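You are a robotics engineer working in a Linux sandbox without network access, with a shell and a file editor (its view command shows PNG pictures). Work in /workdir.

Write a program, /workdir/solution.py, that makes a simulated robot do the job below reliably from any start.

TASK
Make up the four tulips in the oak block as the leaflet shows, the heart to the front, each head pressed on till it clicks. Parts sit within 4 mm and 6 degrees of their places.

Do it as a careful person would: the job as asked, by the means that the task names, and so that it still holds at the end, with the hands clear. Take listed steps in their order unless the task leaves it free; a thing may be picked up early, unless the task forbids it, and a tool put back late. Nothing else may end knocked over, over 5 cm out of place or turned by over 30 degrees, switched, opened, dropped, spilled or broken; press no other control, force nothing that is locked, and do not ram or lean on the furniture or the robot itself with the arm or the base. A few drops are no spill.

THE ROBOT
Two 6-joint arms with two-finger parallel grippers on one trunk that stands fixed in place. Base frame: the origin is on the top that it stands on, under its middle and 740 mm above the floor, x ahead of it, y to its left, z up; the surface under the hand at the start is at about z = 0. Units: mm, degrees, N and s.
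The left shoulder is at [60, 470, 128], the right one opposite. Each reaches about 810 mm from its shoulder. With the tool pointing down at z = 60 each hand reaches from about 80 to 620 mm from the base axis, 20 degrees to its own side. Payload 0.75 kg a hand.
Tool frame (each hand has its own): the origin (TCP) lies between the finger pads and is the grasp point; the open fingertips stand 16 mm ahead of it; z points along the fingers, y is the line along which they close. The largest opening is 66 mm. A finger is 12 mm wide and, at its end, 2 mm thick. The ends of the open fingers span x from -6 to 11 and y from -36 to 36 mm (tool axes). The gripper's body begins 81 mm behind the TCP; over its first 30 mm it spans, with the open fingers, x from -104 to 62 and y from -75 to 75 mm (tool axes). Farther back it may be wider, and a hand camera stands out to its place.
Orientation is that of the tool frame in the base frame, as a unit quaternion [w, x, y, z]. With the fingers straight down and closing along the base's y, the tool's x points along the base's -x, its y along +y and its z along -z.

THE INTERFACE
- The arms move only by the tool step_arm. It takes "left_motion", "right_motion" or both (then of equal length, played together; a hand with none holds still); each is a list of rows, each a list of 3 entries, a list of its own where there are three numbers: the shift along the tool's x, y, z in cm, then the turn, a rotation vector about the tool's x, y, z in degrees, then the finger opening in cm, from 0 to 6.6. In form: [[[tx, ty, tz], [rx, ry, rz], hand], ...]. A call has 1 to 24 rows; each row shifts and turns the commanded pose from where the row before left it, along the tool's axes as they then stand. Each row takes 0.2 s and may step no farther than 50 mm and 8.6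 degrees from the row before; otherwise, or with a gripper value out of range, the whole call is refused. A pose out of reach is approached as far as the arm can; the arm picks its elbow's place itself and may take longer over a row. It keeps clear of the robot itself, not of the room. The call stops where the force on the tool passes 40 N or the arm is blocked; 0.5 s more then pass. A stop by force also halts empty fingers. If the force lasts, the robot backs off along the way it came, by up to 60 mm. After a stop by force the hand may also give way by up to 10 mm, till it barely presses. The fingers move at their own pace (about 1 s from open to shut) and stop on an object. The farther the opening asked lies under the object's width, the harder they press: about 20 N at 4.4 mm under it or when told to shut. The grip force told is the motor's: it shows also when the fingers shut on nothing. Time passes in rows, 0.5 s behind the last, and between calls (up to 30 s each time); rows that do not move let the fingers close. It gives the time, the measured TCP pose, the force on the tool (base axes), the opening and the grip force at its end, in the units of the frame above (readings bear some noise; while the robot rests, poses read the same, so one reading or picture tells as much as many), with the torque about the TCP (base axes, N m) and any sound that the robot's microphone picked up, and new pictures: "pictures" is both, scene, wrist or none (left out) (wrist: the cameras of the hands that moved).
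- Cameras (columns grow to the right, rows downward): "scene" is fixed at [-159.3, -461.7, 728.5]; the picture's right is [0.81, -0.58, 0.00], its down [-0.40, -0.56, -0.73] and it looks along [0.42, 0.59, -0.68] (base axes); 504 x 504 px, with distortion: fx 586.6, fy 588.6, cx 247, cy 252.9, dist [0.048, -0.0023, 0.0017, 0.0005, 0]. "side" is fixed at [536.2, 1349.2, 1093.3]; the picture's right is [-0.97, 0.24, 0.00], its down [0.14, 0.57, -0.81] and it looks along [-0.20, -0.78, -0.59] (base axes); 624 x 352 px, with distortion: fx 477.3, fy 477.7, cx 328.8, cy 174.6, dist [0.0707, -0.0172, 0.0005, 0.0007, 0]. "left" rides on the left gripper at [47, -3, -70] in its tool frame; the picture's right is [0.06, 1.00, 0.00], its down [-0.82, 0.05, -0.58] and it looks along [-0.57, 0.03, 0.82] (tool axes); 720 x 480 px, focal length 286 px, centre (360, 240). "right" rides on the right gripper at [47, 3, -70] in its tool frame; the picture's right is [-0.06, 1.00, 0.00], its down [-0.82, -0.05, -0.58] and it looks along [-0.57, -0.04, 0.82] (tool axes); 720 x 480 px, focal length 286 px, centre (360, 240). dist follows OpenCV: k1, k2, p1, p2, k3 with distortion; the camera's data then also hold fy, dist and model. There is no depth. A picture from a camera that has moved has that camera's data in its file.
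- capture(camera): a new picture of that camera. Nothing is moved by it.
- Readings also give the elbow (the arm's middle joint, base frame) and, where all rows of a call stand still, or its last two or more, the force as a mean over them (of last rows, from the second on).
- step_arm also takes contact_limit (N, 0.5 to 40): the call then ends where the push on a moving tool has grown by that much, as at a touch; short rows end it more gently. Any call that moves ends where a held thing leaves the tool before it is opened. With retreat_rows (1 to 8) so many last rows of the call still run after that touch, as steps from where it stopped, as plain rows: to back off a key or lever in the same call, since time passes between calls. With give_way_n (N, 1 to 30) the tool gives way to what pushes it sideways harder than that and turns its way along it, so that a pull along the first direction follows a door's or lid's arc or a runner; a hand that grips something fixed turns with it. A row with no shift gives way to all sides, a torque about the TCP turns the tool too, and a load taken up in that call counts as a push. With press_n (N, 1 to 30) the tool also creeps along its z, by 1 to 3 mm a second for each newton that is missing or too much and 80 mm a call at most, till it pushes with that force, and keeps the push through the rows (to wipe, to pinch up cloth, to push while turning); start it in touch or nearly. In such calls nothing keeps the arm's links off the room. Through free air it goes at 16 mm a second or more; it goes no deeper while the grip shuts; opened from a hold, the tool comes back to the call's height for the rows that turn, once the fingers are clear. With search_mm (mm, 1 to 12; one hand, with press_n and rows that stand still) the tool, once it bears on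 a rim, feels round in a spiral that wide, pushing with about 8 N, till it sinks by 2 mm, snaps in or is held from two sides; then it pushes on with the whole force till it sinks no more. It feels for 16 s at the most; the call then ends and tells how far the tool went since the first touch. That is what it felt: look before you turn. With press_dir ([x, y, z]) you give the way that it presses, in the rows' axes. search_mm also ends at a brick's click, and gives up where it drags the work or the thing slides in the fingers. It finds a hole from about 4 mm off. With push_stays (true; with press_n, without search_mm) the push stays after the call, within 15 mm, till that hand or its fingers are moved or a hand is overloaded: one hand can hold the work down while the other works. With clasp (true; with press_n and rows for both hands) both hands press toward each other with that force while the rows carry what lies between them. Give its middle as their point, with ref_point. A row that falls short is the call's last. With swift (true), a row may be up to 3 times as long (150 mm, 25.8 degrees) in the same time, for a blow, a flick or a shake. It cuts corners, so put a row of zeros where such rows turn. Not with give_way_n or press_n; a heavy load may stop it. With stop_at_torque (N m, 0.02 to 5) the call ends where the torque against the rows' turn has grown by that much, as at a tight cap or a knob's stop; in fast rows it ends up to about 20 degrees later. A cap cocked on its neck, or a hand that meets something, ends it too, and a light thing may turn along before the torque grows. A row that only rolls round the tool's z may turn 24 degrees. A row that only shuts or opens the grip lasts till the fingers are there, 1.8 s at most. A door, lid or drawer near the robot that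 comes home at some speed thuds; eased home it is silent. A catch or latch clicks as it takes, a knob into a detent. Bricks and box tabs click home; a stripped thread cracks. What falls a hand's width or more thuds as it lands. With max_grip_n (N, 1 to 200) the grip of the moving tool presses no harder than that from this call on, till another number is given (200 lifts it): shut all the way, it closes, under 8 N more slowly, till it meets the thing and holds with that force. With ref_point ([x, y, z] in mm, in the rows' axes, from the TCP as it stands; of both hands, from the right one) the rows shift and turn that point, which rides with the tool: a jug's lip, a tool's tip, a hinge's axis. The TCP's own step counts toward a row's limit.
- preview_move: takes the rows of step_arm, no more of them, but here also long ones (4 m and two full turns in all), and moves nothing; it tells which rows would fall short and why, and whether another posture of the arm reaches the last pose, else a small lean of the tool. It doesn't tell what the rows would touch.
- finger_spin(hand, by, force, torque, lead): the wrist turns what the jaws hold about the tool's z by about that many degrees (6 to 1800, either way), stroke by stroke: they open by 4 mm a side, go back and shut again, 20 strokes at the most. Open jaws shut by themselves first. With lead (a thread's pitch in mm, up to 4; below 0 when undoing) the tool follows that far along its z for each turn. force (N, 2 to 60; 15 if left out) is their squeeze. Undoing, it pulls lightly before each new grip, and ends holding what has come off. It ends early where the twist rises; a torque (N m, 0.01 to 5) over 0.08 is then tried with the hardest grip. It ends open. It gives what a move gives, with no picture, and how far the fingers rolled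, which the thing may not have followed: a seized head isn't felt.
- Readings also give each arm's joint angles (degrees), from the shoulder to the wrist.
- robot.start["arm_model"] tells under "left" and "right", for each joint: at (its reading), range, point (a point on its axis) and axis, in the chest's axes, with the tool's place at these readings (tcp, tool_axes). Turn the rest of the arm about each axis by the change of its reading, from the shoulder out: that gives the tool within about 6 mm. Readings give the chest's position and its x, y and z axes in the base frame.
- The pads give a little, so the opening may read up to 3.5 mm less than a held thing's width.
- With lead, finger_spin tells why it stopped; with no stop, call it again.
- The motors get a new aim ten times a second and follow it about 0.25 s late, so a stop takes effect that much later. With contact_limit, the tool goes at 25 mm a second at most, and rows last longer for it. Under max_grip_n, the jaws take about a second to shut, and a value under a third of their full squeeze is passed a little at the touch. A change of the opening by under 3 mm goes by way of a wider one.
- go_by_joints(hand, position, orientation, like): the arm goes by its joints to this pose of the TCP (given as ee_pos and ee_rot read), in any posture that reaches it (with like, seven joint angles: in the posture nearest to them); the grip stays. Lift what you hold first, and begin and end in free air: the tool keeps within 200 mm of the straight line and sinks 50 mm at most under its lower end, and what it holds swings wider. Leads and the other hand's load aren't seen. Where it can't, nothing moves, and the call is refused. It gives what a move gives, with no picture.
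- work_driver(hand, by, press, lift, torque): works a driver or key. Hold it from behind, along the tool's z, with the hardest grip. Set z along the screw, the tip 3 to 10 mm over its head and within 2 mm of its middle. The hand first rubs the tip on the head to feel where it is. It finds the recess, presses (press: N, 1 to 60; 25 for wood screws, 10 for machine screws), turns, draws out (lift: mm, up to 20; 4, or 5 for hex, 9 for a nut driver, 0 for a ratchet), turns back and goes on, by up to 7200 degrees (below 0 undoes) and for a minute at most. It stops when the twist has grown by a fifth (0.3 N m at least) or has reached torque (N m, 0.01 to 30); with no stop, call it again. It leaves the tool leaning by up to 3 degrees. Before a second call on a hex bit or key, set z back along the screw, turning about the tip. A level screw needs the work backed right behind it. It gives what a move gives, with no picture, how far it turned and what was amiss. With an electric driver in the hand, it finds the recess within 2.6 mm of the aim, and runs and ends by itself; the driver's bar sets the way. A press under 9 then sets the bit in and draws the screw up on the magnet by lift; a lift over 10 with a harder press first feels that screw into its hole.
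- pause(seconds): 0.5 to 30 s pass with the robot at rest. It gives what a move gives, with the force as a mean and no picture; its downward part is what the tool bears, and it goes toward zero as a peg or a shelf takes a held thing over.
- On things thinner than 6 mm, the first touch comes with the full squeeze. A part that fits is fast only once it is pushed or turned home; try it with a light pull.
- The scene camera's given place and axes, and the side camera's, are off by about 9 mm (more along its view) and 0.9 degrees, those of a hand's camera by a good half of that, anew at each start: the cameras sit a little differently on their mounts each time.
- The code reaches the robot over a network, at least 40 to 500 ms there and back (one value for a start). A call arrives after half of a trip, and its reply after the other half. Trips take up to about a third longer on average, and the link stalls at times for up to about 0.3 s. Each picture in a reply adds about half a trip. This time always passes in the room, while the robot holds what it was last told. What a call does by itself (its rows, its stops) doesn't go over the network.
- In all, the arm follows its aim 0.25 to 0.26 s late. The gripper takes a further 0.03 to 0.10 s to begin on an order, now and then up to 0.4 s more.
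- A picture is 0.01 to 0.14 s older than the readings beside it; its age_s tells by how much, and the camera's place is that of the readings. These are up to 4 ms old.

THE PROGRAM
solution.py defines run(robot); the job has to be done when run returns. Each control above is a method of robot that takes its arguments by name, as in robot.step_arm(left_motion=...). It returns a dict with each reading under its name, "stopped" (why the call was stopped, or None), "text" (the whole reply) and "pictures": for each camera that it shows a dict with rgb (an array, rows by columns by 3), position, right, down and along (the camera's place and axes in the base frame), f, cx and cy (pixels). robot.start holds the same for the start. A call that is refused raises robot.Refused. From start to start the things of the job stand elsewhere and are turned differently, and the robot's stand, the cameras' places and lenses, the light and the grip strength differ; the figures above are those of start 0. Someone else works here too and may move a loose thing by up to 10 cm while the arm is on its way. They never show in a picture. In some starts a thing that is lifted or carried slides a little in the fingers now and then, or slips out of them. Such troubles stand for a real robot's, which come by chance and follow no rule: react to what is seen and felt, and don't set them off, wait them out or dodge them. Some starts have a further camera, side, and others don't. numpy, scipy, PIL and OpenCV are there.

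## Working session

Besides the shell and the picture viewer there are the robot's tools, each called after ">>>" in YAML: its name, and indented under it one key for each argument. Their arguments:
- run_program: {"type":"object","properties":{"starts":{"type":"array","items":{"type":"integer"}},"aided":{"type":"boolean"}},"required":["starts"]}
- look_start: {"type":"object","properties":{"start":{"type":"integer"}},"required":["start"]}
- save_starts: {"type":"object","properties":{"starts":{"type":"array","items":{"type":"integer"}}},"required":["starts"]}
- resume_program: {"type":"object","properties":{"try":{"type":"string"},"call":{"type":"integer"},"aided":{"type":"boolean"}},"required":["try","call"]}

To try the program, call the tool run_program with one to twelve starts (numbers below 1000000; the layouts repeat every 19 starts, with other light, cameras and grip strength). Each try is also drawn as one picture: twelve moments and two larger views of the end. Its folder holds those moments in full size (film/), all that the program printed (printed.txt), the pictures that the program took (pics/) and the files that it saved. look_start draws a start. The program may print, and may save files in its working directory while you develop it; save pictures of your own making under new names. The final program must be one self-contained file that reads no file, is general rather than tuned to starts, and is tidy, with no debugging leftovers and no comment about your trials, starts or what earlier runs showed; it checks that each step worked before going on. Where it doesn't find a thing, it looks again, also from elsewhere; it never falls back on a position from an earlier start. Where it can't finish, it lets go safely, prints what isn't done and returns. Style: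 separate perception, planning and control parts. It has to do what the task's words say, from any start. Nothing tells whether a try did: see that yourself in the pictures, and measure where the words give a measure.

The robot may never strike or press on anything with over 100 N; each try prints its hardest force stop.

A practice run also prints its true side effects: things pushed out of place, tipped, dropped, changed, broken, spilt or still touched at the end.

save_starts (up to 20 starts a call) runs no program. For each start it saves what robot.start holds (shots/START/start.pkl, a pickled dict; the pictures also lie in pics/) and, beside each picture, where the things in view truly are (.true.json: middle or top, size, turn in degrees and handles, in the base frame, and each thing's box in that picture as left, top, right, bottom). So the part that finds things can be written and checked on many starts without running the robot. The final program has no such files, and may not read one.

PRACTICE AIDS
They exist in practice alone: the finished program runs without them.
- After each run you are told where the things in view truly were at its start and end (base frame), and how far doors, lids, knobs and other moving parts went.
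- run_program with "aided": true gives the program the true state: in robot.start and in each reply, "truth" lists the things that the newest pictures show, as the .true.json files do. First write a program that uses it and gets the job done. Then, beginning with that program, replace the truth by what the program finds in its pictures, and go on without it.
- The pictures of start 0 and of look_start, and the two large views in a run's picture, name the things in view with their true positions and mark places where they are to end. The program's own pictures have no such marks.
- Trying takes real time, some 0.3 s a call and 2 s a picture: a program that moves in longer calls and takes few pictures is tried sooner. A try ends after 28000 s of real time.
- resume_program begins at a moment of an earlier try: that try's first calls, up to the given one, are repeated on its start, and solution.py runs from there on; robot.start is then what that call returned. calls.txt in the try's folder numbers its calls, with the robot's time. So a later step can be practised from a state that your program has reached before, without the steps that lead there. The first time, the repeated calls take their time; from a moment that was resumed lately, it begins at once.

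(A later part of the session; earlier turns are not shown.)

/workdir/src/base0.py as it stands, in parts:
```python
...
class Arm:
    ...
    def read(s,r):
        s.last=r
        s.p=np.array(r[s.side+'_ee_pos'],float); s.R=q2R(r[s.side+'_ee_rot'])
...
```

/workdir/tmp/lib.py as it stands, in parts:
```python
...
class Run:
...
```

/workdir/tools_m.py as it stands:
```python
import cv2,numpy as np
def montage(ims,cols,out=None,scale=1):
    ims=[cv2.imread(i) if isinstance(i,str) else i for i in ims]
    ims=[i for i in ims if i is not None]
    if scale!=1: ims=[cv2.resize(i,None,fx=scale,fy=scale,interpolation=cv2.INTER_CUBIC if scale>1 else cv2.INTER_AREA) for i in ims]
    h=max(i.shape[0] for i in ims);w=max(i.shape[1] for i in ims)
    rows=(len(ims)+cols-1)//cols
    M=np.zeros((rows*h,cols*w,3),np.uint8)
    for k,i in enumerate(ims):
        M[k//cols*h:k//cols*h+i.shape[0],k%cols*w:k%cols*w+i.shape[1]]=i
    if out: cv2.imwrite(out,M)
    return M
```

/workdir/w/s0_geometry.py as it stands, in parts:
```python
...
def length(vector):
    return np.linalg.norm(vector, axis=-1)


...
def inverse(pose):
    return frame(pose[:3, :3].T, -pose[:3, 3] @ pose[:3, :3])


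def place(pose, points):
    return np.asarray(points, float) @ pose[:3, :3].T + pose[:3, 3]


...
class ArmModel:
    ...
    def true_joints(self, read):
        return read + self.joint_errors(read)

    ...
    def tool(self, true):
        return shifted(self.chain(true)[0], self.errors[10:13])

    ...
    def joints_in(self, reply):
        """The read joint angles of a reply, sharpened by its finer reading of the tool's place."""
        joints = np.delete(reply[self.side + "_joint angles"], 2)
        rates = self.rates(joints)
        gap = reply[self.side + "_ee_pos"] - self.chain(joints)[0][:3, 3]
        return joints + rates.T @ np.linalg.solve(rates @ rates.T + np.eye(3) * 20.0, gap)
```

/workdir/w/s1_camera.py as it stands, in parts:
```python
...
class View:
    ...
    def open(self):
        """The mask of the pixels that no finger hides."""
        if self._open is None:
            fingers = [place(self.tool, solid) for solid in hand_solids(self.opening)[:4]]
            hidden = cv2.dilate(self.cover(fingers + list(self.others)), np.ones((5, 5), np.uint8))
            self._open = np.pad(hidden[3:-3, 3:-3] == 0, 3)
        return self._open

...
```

View /workdir/runs/019_start0/film.png

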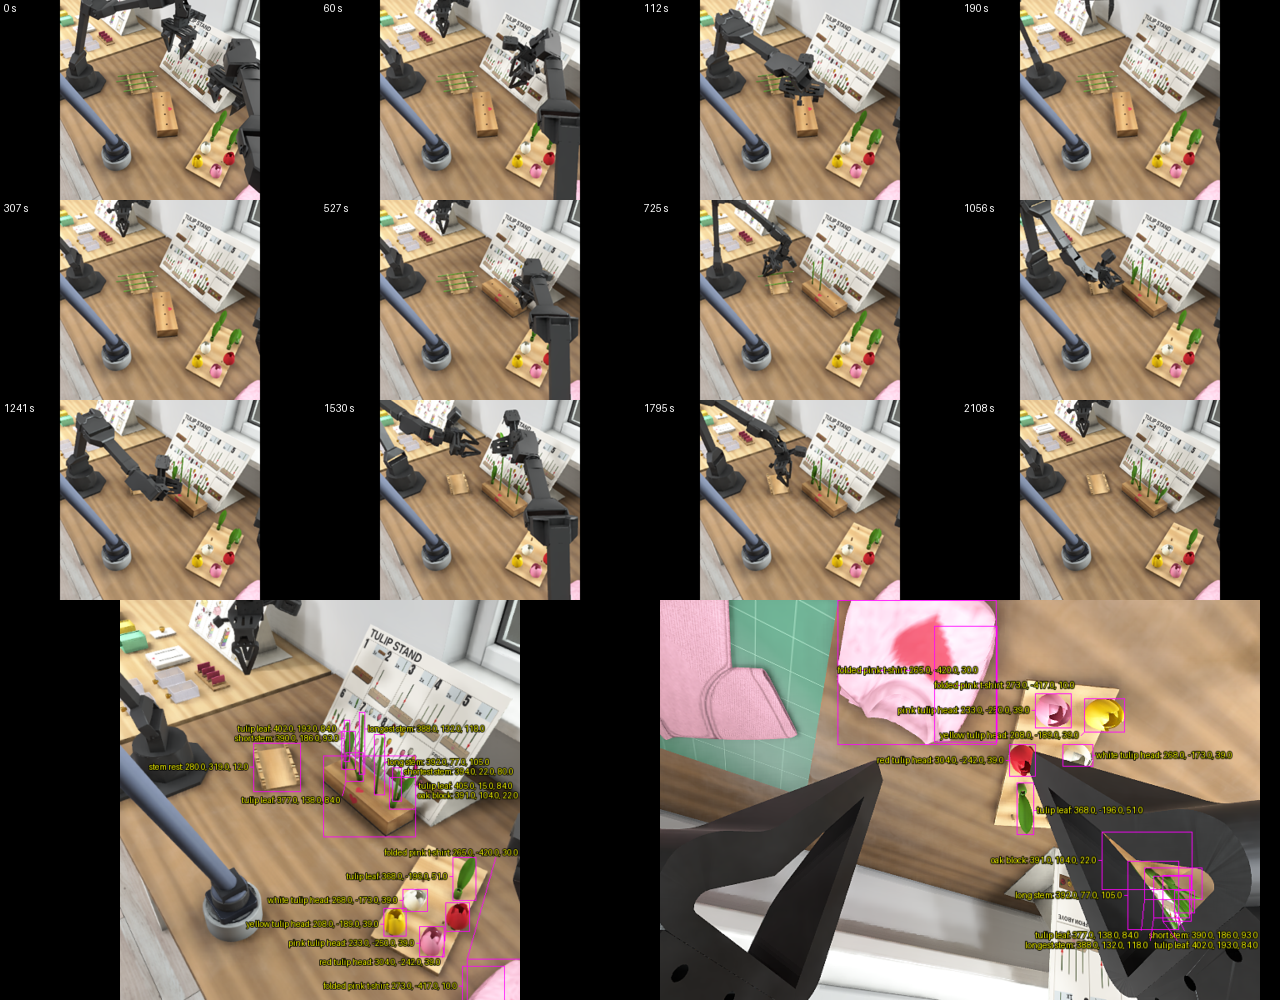

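```bash
cd /workdir && cat > tmp/moves.py <<'EOF'
exec(open('/workdir/tmp/lib.py').read())
# prints every jump of a named thing in the logged truth
for d in sys.argv[2:]:
    R=Run(d); last={}
    print('==',d)
    for r in R.log:
        for t in r.get('truth') or []:
            nm=t['name']
            if not any(k in nm for k in sys.argv[1].split(',')) or nm=='tulip leaf': continue
            c=np.array(t['centre'])
            if nm in last and length(c-last[nm][1])>3 and (c[2]<60 and last[nm][1][2]<60):
                print(nm,last[nm][0],last[nm][1],last[nm][2],'->',r['n'],c,t['yaw'],'tilt',t['tilt'])
            last[nm]=(r['n'],c,t['yaw'])
EOF
python3 tmp/moves.py block,head,stem,board,rest 019_start0 019_start2 019_start5 019_start12; awk '$1>=644 && $1<=840' runs/019_start5/notes.txt | grep -v -E "settle|parts" | cut -c1-150 | head -120
```

```text
== 019_start0
oak block 86 [258.  71.  22.] 62.0 -> 87 [305. 105.  22.] 62.0 tilt 0
oak block 106 [305. 105.  22.] 62.0 -> 107 [280.  34.  22.] 16.0 tilt 0
oak block 107 [280.  34.  22.] 16.0 -> 108 [284.  34.  22.] 3.0 tilt 0
oak block 133 [283.  33.  22.] 1.0 -> 134 [353. 104.  22.] -56.0 tilt 0
oak block 134 [353. 104.  22.] -56.0 -> 135 [392. 105.  22.] -87.0 tilt 0
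short stem 151 [261. 261.  21.] -111.0 -> 152 [261. 262.  41.] -111.0 tilt 90
longest stem 180 [290. 336.  21.] -111.0 -> 181 [290. 335.  44.] -111.0 tilt 90
long stem 213 [304. 373.  21.] -110.0 -> 214 [303. 373.  44.] -110.0 tilt 90
shortest stem 248 [275. 298.  21.] -111.0 -> 249 [276. 298.  43.] -111.0 tilt 90
white tulip head 281 [ 268. -165.   39.] 112.0 -> 282 [ 268. -171.   39.] 112.0 tilt 12
== 019_start2
oak block 91 [359.  13.  22.] -71.0 -> 92 [363.  -2.  22.] -86.0 tilt 0
short stem 111 [255. 222.  21.] -109.0 -> 112 [254. 223.  42.] -109.0 tilt 90
longest stem 142 [281. 298.  21.] -109.0 -> 143 [281. 297.  44.] -109.0 tilt 90
long stem 172 [294. 336.  21.] -109.0 -> 173 [295. 336.  42.] -109.0 tilt 90
shortest stem 206 [268. 260.  21.] -108.0 -> 207 [267. 261.  42.] -108.0 tilt 90
== 019_start5
white tulip head 84 [ 355. -183.   39.] -47.0 -> 85 [ 379. -216.   39.] -51.0 tilt 0
oak block 91 [363.  60.  22.] -105.0 -> 92 [353.   5.  22.] -93.0 tilt 0
oak block 93 [353.   4.  22.] -93.0 -> 94 [351.   1.  22.] -92.0 tilt 0
short stem 110 [355. 259.  21.] -83.0 -> 111 [355. 260.  42.] -83.0 tilt 90
longest stem 143 [345. 339.  21.] -82.0 -> 144 [344. 339.  43.] -82.0 tilt 90
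long stem 182 [341. 378.  21.] -82.0 -> 183 [342. 378.  43.] -82.0 tilt 90
shortest stem 224 [350. 297.  21.] -83.0 -> 225 [350. 297.  43.] -83.0 tilt 90
pink tulip head 651 [ 256. -210.   39.] 73.0 -> 652 [ 258. -210.   59.] 73.0 tilt 3
white tulip head 733 [ 381. -214.   39.] -49.0 -> 734 [ 381. -215.   59.] -49.0 tilt 1
yellow tulip head 892 [ 276. -148.   39.] 72.0 -> 893 [ 275. -148.   59.] 72.0 tilt 0
== 019_start12
oak block 115 [309.   5.  22.] -100.0 -> 116 [354.   4.  22.] -90.0 tilt 0
short stem 132 [192. 180.  21.] -73.0 -> 133 [192. 180.  43.] -74.0 tilt 90
longest stem 174 [169. 256.  21.] -73.0 -> 175 [170. 256.  43.] -73.0 tilt 90
long stem 206 [158. 295.  21.] -73.0 -> 207 [158. 294.  44.] -73.0 tilt 90
shortest stem 239 [181. 218.  21.] -74.0 -> 240 [180. 218.  43.] -74.0 tilt 90
644 t1819 leaf 2 0.17 0.43 -150.93 0.83 -90.75 T[351.  -22.5  46.4] z[-0.08 -0.03  1.  ] x[-0.87 -0.48 -0.09]
644 t1819 truth leaf [336.00, -32.00, 84.00] dir -152.00 tilt 5
644 t1819 CHECKPOINT leaf 3
644 t1819 grasp [[1.23, right, pink head, [29.00, 42, -20, 2, 0.00]]]
648 t1828 again 0.70 3.08 T[ 260.  -208.    10.8] z[ 0.07 -0.05  1.  ] x[ 1.    0.02 -0.07]
651 t1834 gripped 33.00 [0.37 0.83 0.03]
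653 t1838 way 1.08 106.00 9.00 [ 52.26  41.79  40.12  34.28  73.3  -56.45]
657 t1857 watch 4.00 57.00 [ 85.24  11.61  98.6  -58.83  78.55 106.78]
659 t1861 held 0.79 [ 1.01 -0.24  0.4 ] [ 2.27 -0.25 -1.52]
659 t1861 off [-0.48 -1.73 19.1 ] 5.17 T[357.9  87.7 174.1] z[0.02 0.   1.  ] x[ 1.   -0.   -0.02]
664 t1868 held 0.76 [ 0.16 -0.32  0.86] [-0.12 -1.79  0.4 ]
664 t1868 off [ 1.8   4.05 27.74] 3.19 T[355.2  84.6 172.2] z[0.01 0.01 1.  ] x[ 1.    0.   -0.01]
669 t1876 held 0.78 [ 0.18  0.32 -1.18] [ 0.24  0.57 -0.18]
669 t1876 off [-4.55 -5.39  2.89] 1.48 T[358.4  87.3 174.7] z[0.03 0.   1.  ] x[ 1.   -0.   -0.03]
669 t1876 SETBACK press_head [0] the right arm can't reach a pose
669 t1876 way 2.74 73.71 9.00 [ 59.11  30.69  58.78  12.11  51.47 -14.74]
675 t1899 watch -28.00 57.00 [ 75.69 -12.11 127.27 -67.82  42.05  92.12]
677 t1902 unseen None
678 t1903 unseen None
679 t1907 watch -12.00 57.00 [ 83.07  -0.87 114.99 -64.06  61.9  101.87]
681 t1910 held 0.84 [-0.48 -0.08  0.38] [-0.13  2.81  0.62]
681 t1910 off [-5.04 -3.64 12.75] 2.02 T[358.5  86.4 173.6] z[0.02 0.01 1.  ] x[ 1.   -0.   -0.02]
684 t1914 held 0.82 [ 0.01 -0.13  0.21] [-0.22 -0.4   0.21]
684 t1914 off [-0.51 -0.53 11.22] 0.97 T[358.6  86.8 173.1] z[0.03 0.03 1.  ] x[ 1.   -0.   -0.03]
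687 t1919 held 0.86 [ 0.1  -0.05 -0.22] [-0.    0.13  0.12]
687 t1919 off [0.18 0.07 3.01] 0.27 T[358.8  86.7 173.3] z[0.03 0.03 1.  ] x[ 1.   -0.   -0.03]
688 t1921 lower 0.00 [-0.01 -0.1  -0.01] [6.  9.4 6.4]
689 t1922 lower 2.00 [-0.03 -0.24 -0.98] [-0.6  0.6  2.4]
690 t1924 lower 4.00 [-0.22 -0.2  -1.08] [3.  4.2 5.1]
691 t1928 rubbed 4.00 [ 0.11 -0.97 -1.48] [ -6.7 -12.   -4.8]
692 t1928 press 3.00 [358.56  85.58 171.65] [-4.5 -6.4  0.2] 0
693 t1930 press 6.00 [357.53  84.38 167.64] [5.2 5.8 7.9] 1
693 t1930 seated True 5.80 1
702 t1952 head 0 0.87 3.41 T[351.8  84.1 170.4] z[-0.04 -0.02  1.  ] x[ 1.   -0.    0.04]
706 t1968 head 0 0.84 1.38 T[357.7  86.6 168.4] z[ 0.03 -0.03  1.  ] x[ 1.    0.   -0.03]
706 t1968 CHECKPOINT the pink head
706 t1968 grasp [[1.08, right, white head, [29.00, 42, 150, 2, 0.00]]]
710 t1978 again 0.14 4.99 T[ 363.  -179.9    4.8] z[0.   0.01 1.  ] x[ 1.  0. -0.]
710 t1978 SETBACK press_head [1] the white head is no longer where it was
725 t2019 found white head T[ 383.9 -210.7    9. ] z[0.06 0.01 1.  ] x[ 1.   -0.   -0.06]
725 t2019 grasp [[0.72, right, white head, [29.00, 42, 110, 2, 0.26]]]
729 t2032 again 0.63 0.61 T[ 384.1 -210.7    8.8] z[0.03 0.   1.  ] x[ 1.    0.02 -0.03]
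733 t2040 gripped 31.00 [-0.11  0.08  0.03]
735 t2045 way 0.00 56.00 9.00 [60.75 17.99 70.23 -4.15 49.95  6.21]
738 t2058 watch -44.00 57.00 [ 66.8  -13.7  118.63 -44.83  27.45  54.31]
740 t2061 held 0.51 [-0.96 -1.12  0.08] [ 0.33  4.17 -1.12]
740 t2061 off [ 1.43 -3.47 11.51] 3.98 T[353.3  33.2 223.9] z[-0.01  0.02  1.  ] x[ 1.   -0.    0.01]
742 t2064 held 0.48 [-0.43 -0.25  0.06] [ 2.44 -0.85  0.93]
742 t2064 off [ 1.2  -0.11  9.75] 0.69 T[353.1  33.3 223.9] z[-0.    0.02  1.  ] x[1. 0. 0.]
744 t2066 held 0.48 [ 0.07 -0.49 -0.22] [ 0.52  0.2  -0.56]
744 t2066 off [-0.35 -0.47  3.93] 0.53 T[353.1  33.4 223.8] z[-0.01  0.02  1.  ] x[ 1.   -0.    0.01]
745 t2068 lower 0.00 [-0.29 -0.2   1.96] [ 1.8  2.7 -0.4]
746 t2070 lower 2.00 [0.29 0.6  0.52] [2.6 6.  1.3]
747 t2074 rubbed 2.00 [0.8  0.86 1.22] [2.8 3.6 0.3]
748 t2075 lower 4.00 [0.47 1.31 0.32] [3.1 3.8 2.4]
749 t2079 rubbed 4.00 [0.53 0.54 0.03] [ 0.3 -0.6 -1.9]
749 t2079 seated False -0.03 0
753 t2084 held 0.49 [0.08 0.   0.06] [0.37 2.1  0.68]
753 t2084 off [ 0.82 -1.07 12.69] 2.31 T[351.2  32.9 224. ] z[-0.02  0.02  1.  ] x[1.   0.   0.02]
758 t2092 held 0.45 [ 0.39 -0.03 -0.1 ] [ 0.58 -0.16 -0.35]
758 t2092 off [ 0.65 -0.47  3.68] 1.70 T[350.9  33.  224.1] z[-0.02  0.01  1.  ] x[1.   0.   0.02]
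763 t2100 held 0.45 [ 0.03 -0.2  -0.17] [ 0.18  0.69 -0.13]
763 t2100 off [0.04 0.15 3.22] 2.06 T[350.6  33.  224.4] z[-0.02  0.02  1.  ] x[ 1.   -0.    0.02]
764 t2102 lower 0.00 [0.73 1.02 3.65] [2.1 3.8 2.4]
765 t2105 rubbed 0.00 [0.58 1.26 2.3 ] [ 2.3  3.3 -0.5]
766 t2107 lower 2.00 [ 0.05  1.38 -0.3 ] [5.4 7.9 4.7]
767 t2109 lower 4.00 [ 0.86  1.77 -0.65] [4.3 7.  4.2]
768 t2112 rubbed 4.00 [-0.25  0.7  -1.23] [4.5 8.  5.1]
769 t2113 press 3.00 [350.24  33.26 221.56] [5.8 9.6 6.7] 1
770 t2114 press 6.00 [349.81  31.97 220.35] [2.7 4.6 5.3] 1
771 t2115 press 9.00 [349.42  30.85 218.32] [2.6 4.3 6.4] 1
772 t2116 press 12.00 [349.24  30.04 216.88] [2.1 2.6 6.6] 1
773 t2117 press 15.00 [349.43  28.61 214.61] [2.1 0.5 8.2] 1
773 t2117 seated True 9.81 0
781 t2138 head 1 0.17 -0.66 T[353.8  28.6 216.3] z[-0.01 -0.02  1.  ] x[ 1.   -0.    0.01]
784 t2150 head 1 0.21 5.70 T[358.7  28.5 222.7] z[-0.06  0.05  1.  ] x[1.   0.   0.06]
788 t2164 head 1 0.46 4.31 T[353.4  36.8 221.3] z[-0.06  0.04  1.  ] x[1.   0.   0.06]
788 t2164 grasp [[0.25, left, white head, [29.00, 42, -30, 2, 0.17]]]
792 t2177 again 0.28 1.72 T[352.8  37.2 220.2] z[-0.05  0.07  1.  ] x[1.   0.02 0.04]
797 t2186 gripped 32.10 [0.34 0.09 1.07]
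799 t2189 press 3.00 [352.27  36.43 222.03] [-0.2  1.7  0.2] 1
800 t2190 press 6.00 [352.68  36.98 221.65] [-1.3  1.9  1.6] 1
801 t2191 press 9.00 [352.71  38.51 220.78] [-0.5  2.5  3.5] 1
802 t2192 press 12.00 [352.47  39.44 219.59] [0.3 1.5 4.7] 1
805 t2198 SETBACK press_head [1] the white head sat too high
809 t2210 head 1 0.84 6.24 T[359.4  48.9 223.2] z[-0.08  0.02  1.  ] x[1.   0.   0.08]
813 t2224 head 1 0.80 2.18 T[350.   35.4 219.2] z[-0.04  0.05  1.  ] x[1.   0.   0.04]
813 t2224 grasp [[0.03, left, white head, [29.00, 42, -10, 2, 0.29]]]
817 t2233 again 0.53 0.92 T[350.1  35.9 219.2] z[-0.04  0.06  1.  ] x[1.   0.01 0.04]
821 t2240 gripped 33.20 [ 0.09  0.23 -0.13]
823 t2243 press 3.00 [350.    35.61 218.82] [ 1.7 -2.2  2.1] 1
824 t2244 press 6.00 [349.29  35.44 218.31] [ 0.8 -3.8  6.4] 2
827 t2250 SETBACK press_head [1] the white head sat too high
831 t2261 head 1 0.81 4.33 T[355.9  44.9 221.3] z[-0.04  0.06  1.  ] x[1.   0.   0.04]
835 t2275 head 1 0.79 1.75 T[348.2  35.2 218.8] z[0.01 0.04 1.  ] x[ 1.   -0.   -0.01]
835 t2275 CHECKPOINT the white head
835 t2275 grasp [[1.61, right, red head, [29.00, 42, -10, 2, 0.00]]]
```

```bash
cd /workdir && awk '$1>=234 && $1<=310' runs/019_start2/notes.txt | grep -v -E "settle|parts" | cut -c1-150 | head -60; cat > tmp/track.py <<'EOF'
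exec(open('/workdir/tmp/lib.py').read())
R=Run(sys.argv[1]); a,b=int(sys.argv[2]),int(sys.argv[3]); name=sys.argv[4]; side=sys.argv[5]
m=R.models[side]
for r in R.log[a:b+1]:
    T=m.tool(m.true_joints(m.joints_in(r)))
    ts=[t for t in r.get('truth') or [] if name in t['name']]
    t=min(ts,key=lambda t:length(np.array(t['centre'])-T[:3,3]),default=None)
    h=[l for l in r['text'].splitlines() if l.startswith('heard')]
    print(r['n'],'%.0f'%r['time_s'],T[:3,3].round(1),'w',r[side+'_gripper_width'],'f',r[side+'_finger_force'],t and (np.array(t['centre']),'in tool',place(inverse(T),np.array(t['centre'])).round(1),t['yaw'],t['tilt']),r['stopped'] or '',h or '')
EOF
python3 tmp/track.py 019_start2 238 275 leaf right | cut -c1-200
```

```text
234 t712 stem excess -1.60
234 t712 CHECKPOINT stem 4
234 t712 grasp [[-4.23, right, leaf 4, [9.00, 58, -30, 12, 0.80]]]
238 t728 again 0.89 0.96 T[ 369.3 -183.    14.7] z[ 0.94 -0.22  0.26] x[ 0.33  0.45 -0.83]
242 t736 gripped 12.40 [-0.13  0.78 -0.28]
244 t742 way 0.00 6.00 127.00 [ 77.65  41.73  51.31 -57.39  72.86  82.69]
249 t762 watch -108.00 54.00 [  24.81   11.78   97.61   56.95   73.4  -102.22]
251 t766 held 0.67 [3.87 1.51 5.01] [  2.23 -28.45 -30.82]
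252 t768 SETBACK thread_leaf [0] the leaf 4 has turned in the fingers
252 t768 way 7.79 23.66 18.00 [ 69.18  39.83  41.59 -23.33  75.69  90.98]
256 t785 watch -108.00 54.00 [  24.81   11.78   97.61   56.95   73.4  -102.22]
258 t788 held 0.24 [2.35 0.48 0.54] [ -1.15 -11.61 -19.82]
258 t788 unseen T[354.   80.9 174.4] z[-0.01 -0.01  1.  ] x[1.   0.   0.01]
259 t790 held 0.28 [2.53 0.74 0.15] [ -0.23 -11.51 -19.  ]
259 t790 unseen T[353.9  81.1 174.1] z[-0.   -0.01  1.  ] x[ 1. -0.  0.]
260 t794 watch -124.00 70.00 [  21.55   26.01   81.13   67.16   95.33 -110.42]
262 t798 held 0.47 [-0.07 -0.03  0.11] [-1.17  0.13 -2.78]
262 t798 off [0.63 0.26 8.94] 1.54 T[353.6  81.2 174.4] z[-0.01 -0.01  1.  ] x[ 1.   -0.    0.01]
267 t807 held 0.47 [-0.02 -0.41 -0.  ] [-0.48  0.06  3.04]
267 t807 off [-0.21 -0.04  7.31] 2.30 T[353.7  80.9 174.4] z[-0.01 -0.01  1.  ] x[ 1.   -0.    0.01]
271 t814 held 0.46 [-0.09  0.06 -0.03] [0.13 0.61 0.46]
271 t814 off [ 0.16 -0.02  4.08] 2.49 T[353.5  81.3 174.1] z[-0.01 -0.    1.  ] x[1.   0.   0.01]
272 t817 lower 0 [ 0.65 -0.16  0.64] [ 4.7 14.   5.2]
273 t819 lower 3 [ 0.05 -0.7   0.22] [-3.9 -7.7 -3.9]
274 t822 rubbed 3 [ 0.29 -0.97  0.48] [-0.5 -1.7 -0.6]
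275 t824 lower 6 [ 1.18  0.27 -1.19] [-1.8 -7.8 -2.3]
276 t828 rubbed 6 [ 0.51 -0.12 -2.25] [ 5.7 16.2  7. ]
277 t830 lower 9 [  0.69  -0.75 -11.07] [-0.6 -2.1 -3.9]
278 t832 lower 13 [  1.38  -1.08 -14.86] [ 6.  14.7  7.5]
279 t834 down [ 0.35 -1.62 -8.84] [-2.8 -5.9 -1.2]
305 t927 SETBACK thread_leaf [0] the leaf 4 is not in its place
238 728 [ 397.5 -189.2   73.3] w 27.9 f 0.0 (array([ 414., -188.,   17.]), 'in tool', array([-31.8,   3.9,  49.1]), -96.0, 76)  
239 731 [ 386.3 -186.4   39.2] w 27.9 f 0.1 (array([ 414., -188.,   17.]), 'in tool', array([-32.7,   4.2,  13.3]), -96.0, 76)  
240 733 [ 384.5 -186.2   28.8] w 27.9 f 0.1 (array([ 414., -188.,   17.]), 'in tool', array([-31.3,   4.6,   3.2]), -96.0, 76)  
241 735 [ 383.6 -185.9   27.4] w 27.9 f 0.0 (array([ 414., -188.,   17.]), 'in tool', array([-31.8,   4.6,   1.6]), -96.0, 76)  
242 736 [ 383.6 -185.8   27.4] w 12.4 f 16.1 (array([ 414., -189.,   16.]), 'in tool', array([-32.4,   3.5,   2.5]), -98.0, 75)  
243 739 [ 382.9 -185.6   45.1] w 12.4 f 16.7 (array([ 413., -189.,   34.]), 'in tool', array([-32. ,   3.2,   2.1]), -98.0, 76)  
244 742 [ 382.1 -186.1   65.2] w 12.4 f 16.1 (array([ 412., -189.,   54.]), 'in tool', array([-31.8,   3.7,   2. ]), -98.0, 76)  
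245 744 [ 382.1 -186.1   65.6] w 12.4 f 16.4 (array([ 412., -189.,   54.]), 'in tool', array([-31.9,   3.7,   2.4]), -98.0, 76)  
246 750 [ 370.5 -143.3  167. ] w 12.4 f 16.0 (array([ 409., -147.,  134.]), 'in tool', array([-27.3,   2.9,  42.8]), -95.0, 93)  
247 755 [343.2  80.4 225.8] w 12.4 f 15.9 (array([395.,  89., 223.]), 'in tool', array([-25.3,   2.8,  46. ]), -69.0, 53)  
248 756 [343.3  80.5 225. ] w 12.4 f 15.4 (array([395.,  88., 222.]), 'in tool', array([-25.,   2.,  46.]), -70.0, 53)  
249 762 [343.1  80.4 224. ] w 12.4 f 15.6 (array([395.,  88., 222.]), 'in tool', array([-25.9,   2. ,  45.6]), -70.0, 53)  
250 765 [343.   80.3 207.8] w 12.4 f 15.2 (array([395.,  88., 205.]), 'in tool', array([-25.4,   2.3,  46. ]), -70.0, 53)  
251 766 [342.9  80.2 207.7] w 12.4 f 15.9 (array([395.,  88., 205.]), 'in tool', array([-25.5,   2.2,  46.1]), -70.0, 53)  
252 768 [343.   80.1 220.7] w 12.4 f 16.0 (array([395.,  88., 218.]), 'in tool', array([-25.5,   2.4,  46.1]), -70.0, 53)  
253 774 [342.7  80.6 222.5] w 12.4 f 16.0 (array([395.,  88., 220.]), 'in tool', array([-25.7,   1.9,  46.2]), -70.0, 53)  
254 778 [348.   75.8 219.7] w 12.4 f 16.1 (array([393.,  78., 195.]), 'in tool', array([-27.1,   4.1,  43.5]), -104.0, 86)  
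255 784 [347.9  75.4 219.7] w 12.4 f 15.7 (array([393.,  78., 195.]), 'in tool', array([-27. ,   4.5,  43.6]), -104.0, 86)  
256 785 [347.9  75.3 219.7] w 12.4 f 16.0 (array([393.,  78., 195.]), 'in tool', array([-27. ,   4.5,  43.6]), -104.0, 86)  
257 787 [348.   76.2 204. ] w 12.4 f 16.5 (array([394.,  78., 179.]), 'in tool', array([-27.9,   4. ,  44.1]), -104.0, 87)  
258 788 [348.   75.9 204.2] w 12.4 f 16.2 (array([394.,  78., 179.]), 'in tool', array([-27.8,   4.2,  44.3]), -104.0, 87)  
259 790 [348.   75.9 204.3] w 12.4 f 16.1 (array([394.,  78., 179.]), 'in tool', array([-27.7,   4.2,  44.4]), -104.0, 87)  
260 794 [347.6  75.7 204.9] w 12.4 f 15.8 (array([393.,  78., 180.]), 'in tool', array([-27.3,   4.3,  43.8]), -104.0, 87)  
261 797 [349.   74.4 206.7] w 12.4 f 15.2 (array([395.,  77., 182.]), 'in tool', array([-27.9,   4.8,  44. ]), -104.0, 87)  
262 798 [349.   74.6 207.2] w 12.4 f 15.9 (array([395.,  77., 182.]), 'in tool', array([-27.7,   4.4,  44.4]), -104.0, 87)  
263 800 [347.6  73.7 202. ] w 12.4 f 15.8 (array([393.,  77., 177.]), 'in tool', array([-27. ,   4.5,  44.1]), -104.0, 87)  
264 802 [348.7  73.9 199.6] w 12.4 f 16.5 (array([395.,  76., 175.]), 'in tool', array([-28.1,   3.8,  44.1]), -104.0, 87)  
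265 804 [348.   72.7 202.6] w 12.4 f 15.9 (array([394.,  76., 178.]), 'in tool', array([-27.5,   4.7,  44.2]), -104.0, 87)  
266 806 [348.1  73.1 204.8] w 12.4 f 16.3 (array([394.,  76., 181.]), 'in tool', array([-27.9,   4.4,  43.4]), -104.0, 87)  
267 807 [348.1  73.2 205.3] w 12.4 f 16.4 (array([394.,  76., 181.]), 'in tool', array([-27.7,   4. ,  43.8]), -104.0, 87)  
268 810 [348.6  73.6 204.8] w 12.4 f 16.0 (array([394.,  77., 181.]), 'in tool', array([-27.2,   4.3,  43.4]), -103.0, 86)  
269 812 [348.3  74.7 199.9] w 12.4 f 15.7 (array([394.,  78., 176.]), 'in tool', array([-27.6,   3.9,  43.5]), -102.0, 86)  
270 814 [348.3  73.6 201.5] w 12.4 f 15.7 (array([394.,  77., 178.]), 'in tool', array([-27.6,   4.2,  43.3]), -102.0, 86)  
271 814 [348.3  73.7 201.7] w 12.4 f 15.9 (array([394.,  77., 178.]), 'in tool', array([-27.5,   4. ,  43.5]), -102.0, 86)  
272 817 [348.8  73.6 198.3] w 12.4 f 15.4 (array([395.,  78., 174.]), 'in tool', array([-27.3,   4.2,  44.5]), -101.0, 86)  
273 819 [348.2  72.9 197.8] w 12.4 f 16.1 (array([394.,  77., 175.]), 'in tool', array([-27.7,   4.2,  43. ]), -100.0, 84)  
274 822 [348.4  72.7 198.1] w 12.4 f 15.8 (array([395.,  76., 175.]), 'in tool', array([-28.5,   3.7,  43.5]), -100.0, 84)  
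275 824 [349.1  73.6 196.3] w 12.0 f 16.3 (array([396.,  77., 176.]), 'in tool', array([-29.7,   4.1,  41.6]), -98.0, 82)  
```

```bash
cd /workdir && python3 tmp/track.py 019_start5 142 156 "longest" left | cut -c1-200; awk '$1>=142 && $1<=174' runs/019_start5/notes.txt | grep -v -E "settle|parts" | cut -c1-130 | head -12; cat > tmp/slips.py <<'EOF'
exec(open('/workdir/tmp/lib.py').read())
for d in sys.argv[1:]:
    R=Run(d); print('==',d)
    for side,m in R.models.items():
        prev=None; since=None
        for r in R.log:
            if side+'_gripper_width' not in r: continue
            if r[side+'_finger_force']<5 or r[side+'_gripper_width']<2: prev=None; since=None; continue
            since=since or r['time_s']
            T=m.tool(m.true_joints(m.joints_in(r)))
            ts=[t for t in r.get('truth') or [] if any(k in t['name'] for k in('tulip','stem')) and 'rest' not in t['name']]
            if not ts: continue
            P=[(t['name'],place(inverse(T),np.array(t['centre'],float))) for t in ts]
            w=r[side+'_gripper_width']; kind='head' if w>22 else 'leaf' if w>8.5 else 'stem'
            P=[p for p in P if kind in p[0]]
            if not P: continue
            nm,p=min(P,key=lambda a:length(a[1]-prev) if prev is not None else length(a[1]*(1,4,1)))
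            if prev is not None and length(p-prev)>3.5: print(side,r['n'],'held %.0f s'%(r['time_s']-since),nm,prev.round(1),'->',p.round(1),'z %.0f'%T[2,3])
            prev=p
EOF
python3 tmp/slips.py 019_start0 019_start2 019_start5 019_start12
```

```text
142 420 [280.  332.9  23.5] w 20.0 f 0.0 (array([345., 338.,  21.]), 'in tool', array([-56.3,  -4.6, -32.7]), -83.0, 90)  
143 421 [280.1 333.1  23.6] w 4.9 f 22.1 (array([345., 339.,  21.]), 'in tool', array([-56.3,  -3.9, -32.7]), -82.0, 90)  
144 424 [279.2 332.9  45.5] w 4.9 f 21.5 (array([344., 339.,  43.]), 'in tool', array([-56.2,  -3.6, -32.8]), -82.0, 90)  
145 426 [278.8 332.7  67.7] w 4.9 f 22.1 (array([344., 337.,  44.]), 'in tool', array([-67.7,  -4.8, -14.9]), -87.0, 103)  
146 432 [305.9 218.7  73.7] w 4.9 f 22.1 (array([366., 208., 104.]), 'in tool', array([-66.8,  -4.8, -12.7]), -73.0, 53)  
147 438 [347.5  32.9 117.6] w 4.9 f 22.4 (array([372.,  25., 177.]), 'in tool', array([-63.6,  -4.2, -11.6]), -81.0, 13)  
148 439 [348.   32.4 117.6] w 4.9 f 22.2 (array([372.,  25., 177.]), 'in tool', array([-63.3,  -4. , -12. ]), -81.0, 13)  
149 444 [347.7  32.3 117.9] w 4.9 f 21.8 (array([372.,  25., 178.]), 'in tool', array([-64. ,  -4. , -12.2]), -81.0, 13)  
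150 447 [347.3  32.8  99.7] w 4.9 f 22.5 (array([372.,  24., 159.]), 'in tool', array([-63.6,  -4.2, -11.8]), -82.0, 14)  
151 447 [347.3  32.7  99.9] w 4.9 f 21.7 (array([372.,  24., 159.]), 'in tool', array([-63.5,  -4.2, -11.7]), -82.0, 14)  
152 450 [347.5  31.9 108.7] w 4.9 f 22.3 (array([372.,  23., 168.]), 'in tool', array([-63.5,  -4.1, -11.8]), -82.0, 14)  
153 455 [347.5  31.7 109.6] w 4.9 f 22.2 (array([372.,  23., 169.]), 'in tool', array([-63.6,  -4. , -11.9]), -82.0, 14)  
154 461 [343.8  25.  113.1] w 4.9 f 21.2 (array([353.,  26., 177.]), 'in tool', array([-62.9,  -3.2, -14.4]), -44.0, 1)  
155 462 [343.8  25.  113.1] w 4.9 f 21.6 (array([353.,  26., 177.]), 'in tool', array([-62.8,  -3.7, -14.4]), -44.0, 0)  
156 467 [343.9  24.4 113.7] w 4.9 f 21.2 (array([353.,  26., 178.]), 'in tool', array([-63.3,  -3.3, -14.4]), -44.0, 0)  
143 t421 gripped 4.90 [ 0.02 -0.72 -0.17]
145 t426 way 1.06 -10.00 19.50 [ 73.15  25.9   99.71 -72.26  50.95 110.93]
149 t444 watch 108.00 40.00 [ 39.62  25.49  78.77  41.14  65.28 -82.71]
151 t447 held 0.63 [-3.09 -0.04  3.17] [-3.51 13.47 -2.15]
152 t450 SETBACK insert_stem [1] the 211 mm stem has turned in the fingers
152 t450 way 1.06 28.01 19.50 [ 77.51  50.77  62.59 -64.96  95.22 117.03]
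157 t468 watch 132.00 40.00 [ 38.4   47.56  40.    40.03  94.19 -91.19]
159 t472 held 0.67 [2.55 0.23 1.36] [ 2.82 -0.04  1.15]
159 t472 off [-0.06 -1.33 13.26] 0.12 T[353.4  31.3  43.6] z[0. 0. 1.] x[1. 0. 0.]
162 t476 held 0.67 [0.4  0.07 0.28] [-0.45  0.14 -0.16]
162 t476 off [-0.11  0.19  2.44] 0.25 T[353.6  31.3  43.9] z[0. 0. 1.] x[1. 0. 0.]
163 t478 lower -1 [0.16 0.22 0.94] [ 0.1 -0.9  0.2]
== 019_start0
== 019_start2
left 114 held 11 s short stem [-54.    1.4 -18.5] -> [-51.7  -1.5 -11.7] z 103
left 145 held 12 s longest stem [-59.8   1.4 -34.5] -> [-60.4  -2.5 -28.2] z 126
left 175 held 12 s long stem [-56.6   1.4 -29.4] -> [-57.8  -0.4 -25.3] z 158
left 176 held 18 s long stem [-57.8  -0.4 -25.3] -> [-55.1  -2.5 -22. ] z 160
left 209 held 12 s shortest stem [-25.1   1.3  -7.2] -> [-26.2   1.6  -3. ] z 97
left 210 held 18 s shortest stem [-26.2   1.6  -3. ] -> [-24.    0.3   0.3] z 125
right 246 held 13 s tulip leaf [-31.9   3.7   2.4] -> [-27.3   2.9  42.8] z 167
right 247 held 19 s tulip leaf [-27.3   2.9  42.8] -> [-25.3   2.8  46. ] z 226
right 254 held 42 s tulip leaf [-25.7   1.9  46.2] -> [-27.1   4.1  43.5] z 220
== 019_start5
left 145 held 5 s longest stem [-56.2  -3.6 -32.8] -> [-67.7  -4.8 -14.9] z 68
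left 185 held 12 s long stem [-59.5  -5.5 -30.9] -> [-58.8  -4.1 -25.7] z 101
left 186 held 17 s long stem [-58.8  -4.1 -25.7] -> [-54.3  -3.8 -24.8] z 116
left 228 held 17 s shortest stem [-25.9  -2.6  -5.2] -> [-21.6  -2.9  -5. ] z 184
right 272 held 13 s tulip leaf [-24.    7.2   7.8] -> [-25.7   0.3   7.7] z 231
right 273 held 18 s tulip leaf [-25.7   0.3   7.7] -> [-29.7   0.5   9.3] z 215
right 360 held 11 s tulip leaf [-11.8   7.7 -18.9] -> [ -3.7   2.4 -19.8] z 193
right 361 held 16 s tulip leaf [ -3.7   2.4 -19.8] -> [ -5.6  -2.6 -20.6] z 271
right 454 held 11 s tulip leaf [-17.5  -7.3 -13.1] -> [-16.6  -2.8 -12.6] z 194
right 597 held 11 s tulip leaf [-15.1   7.2 -15.8] -> [-10.2   6.2 -15.5] z 168
right 598 held 16 s tulip leaf [-10.2   6.2 -15.5] -> [-10.9  -1.1 -18. ] z 308
right 654 held 11 s pink tulip head [ 7.9 -3.1 -0.3] -> [7.4 1.9 1.5] z 273
right 663 held 34 s pink tulip head [ 7.1  0.5 -0.1] -> [14.5  0.3  8.1] z 237
right 664 held 34 s pink tulip head [14.5  0.3  8.1] -> [ 5.3 -1.6  0.5] z 234
right 665 held 36 s pink tulip head [ 5.3 -1.6  0.5] -> [ 9.9 -1.2  4.8] z 234
right 666 held 38 s pink tulip head [ 9.9 -1.2  4.8] -> [ 8.4  2.1 -0. ] z 211
right 736 held 10 s white tulip head [ 2.6  5.9 -0.5] -> [5.2 0.3 0.7] z 312
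== 019_start12
left 135 held 11 s short stem [-52.2  -3.  -18.8] -> [-50.7  -3.6 -13.3] z 102
left 177 held 11 s longest stem [-58.9  -3.5 -34. ] -> [-58.6  -0.7 -28.2] z 176
left 209 held 11 s long stem [-56.7  -3.4 -22.8] -> [-58.3  -1.8 -19.2] z 112
left 242 held 11 s shortest stem [-24.1  -2.8  -6.1] -> [-25.4  -1.1  -1.5] z 143
left 334 held 5 s tulip leaf [-20.4  -4.  -10.4] -> [-21.9   0.3  -9.9] z 61
left 339 held 5 s tulip leaf [-23.3   5.5  -7. ] -> [-24.8   9.4  -5.2] z 61
left 344 held 5 s tulip leaf [-29.4   6.5   6.7] -> [-30.9   9.6   7.8] z 61
right 292 held 12 s tulip leaf [ -8.8  -0.  -18. ] -> [-11.2  -6.1 -15.2] z 174
right 293 held 18 s tulip leaf [-11.2  -6.1 -15.2] -> [-15.9  -4.6 -13.4] z 235
right 412 held 11 s tulip leaf [ -2.9   2.7 -20.9] -> [ -4.   -3.4 -18.3] z 206
right 413 held 16 s tulip leaf [ -4.   -3.4 -18.3] -> [-10.2  -2.9 -16.7] z 272
right 536 held 5 s tulip leaf [-12.6  -6.6 -18.2] -> [-13.9  -9.9 -16.3] z 64
right 581 held 11 s tulip leaf [-10.5   0.2 -15.8] -> [-11.6  -5.  -12.2] z 164
right 582 held 17 s tulip leaf [-11.6  -5.  -12.2] -> [-15.7  -4.6 -10.7] z 242
right 631 held 11 s pink tulip head [ 3.7 -1.5  5.1] -> [ 2.7 -4.6  7.3] z 190
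right 632 held 16 s pink tulip head [ 2.7 -4.6  7.3] -> [-1.2 -3.4 10.4] z 278
right 688 held 11 s white tulip head [1.7 2.4 3.7] -> [ 0.2 -3.8  4.6] z 283
right 737 held 11 s red tulip head [5.8 0.1 0.3] -> [ 0.5 -3.3  4.1] z 166
```

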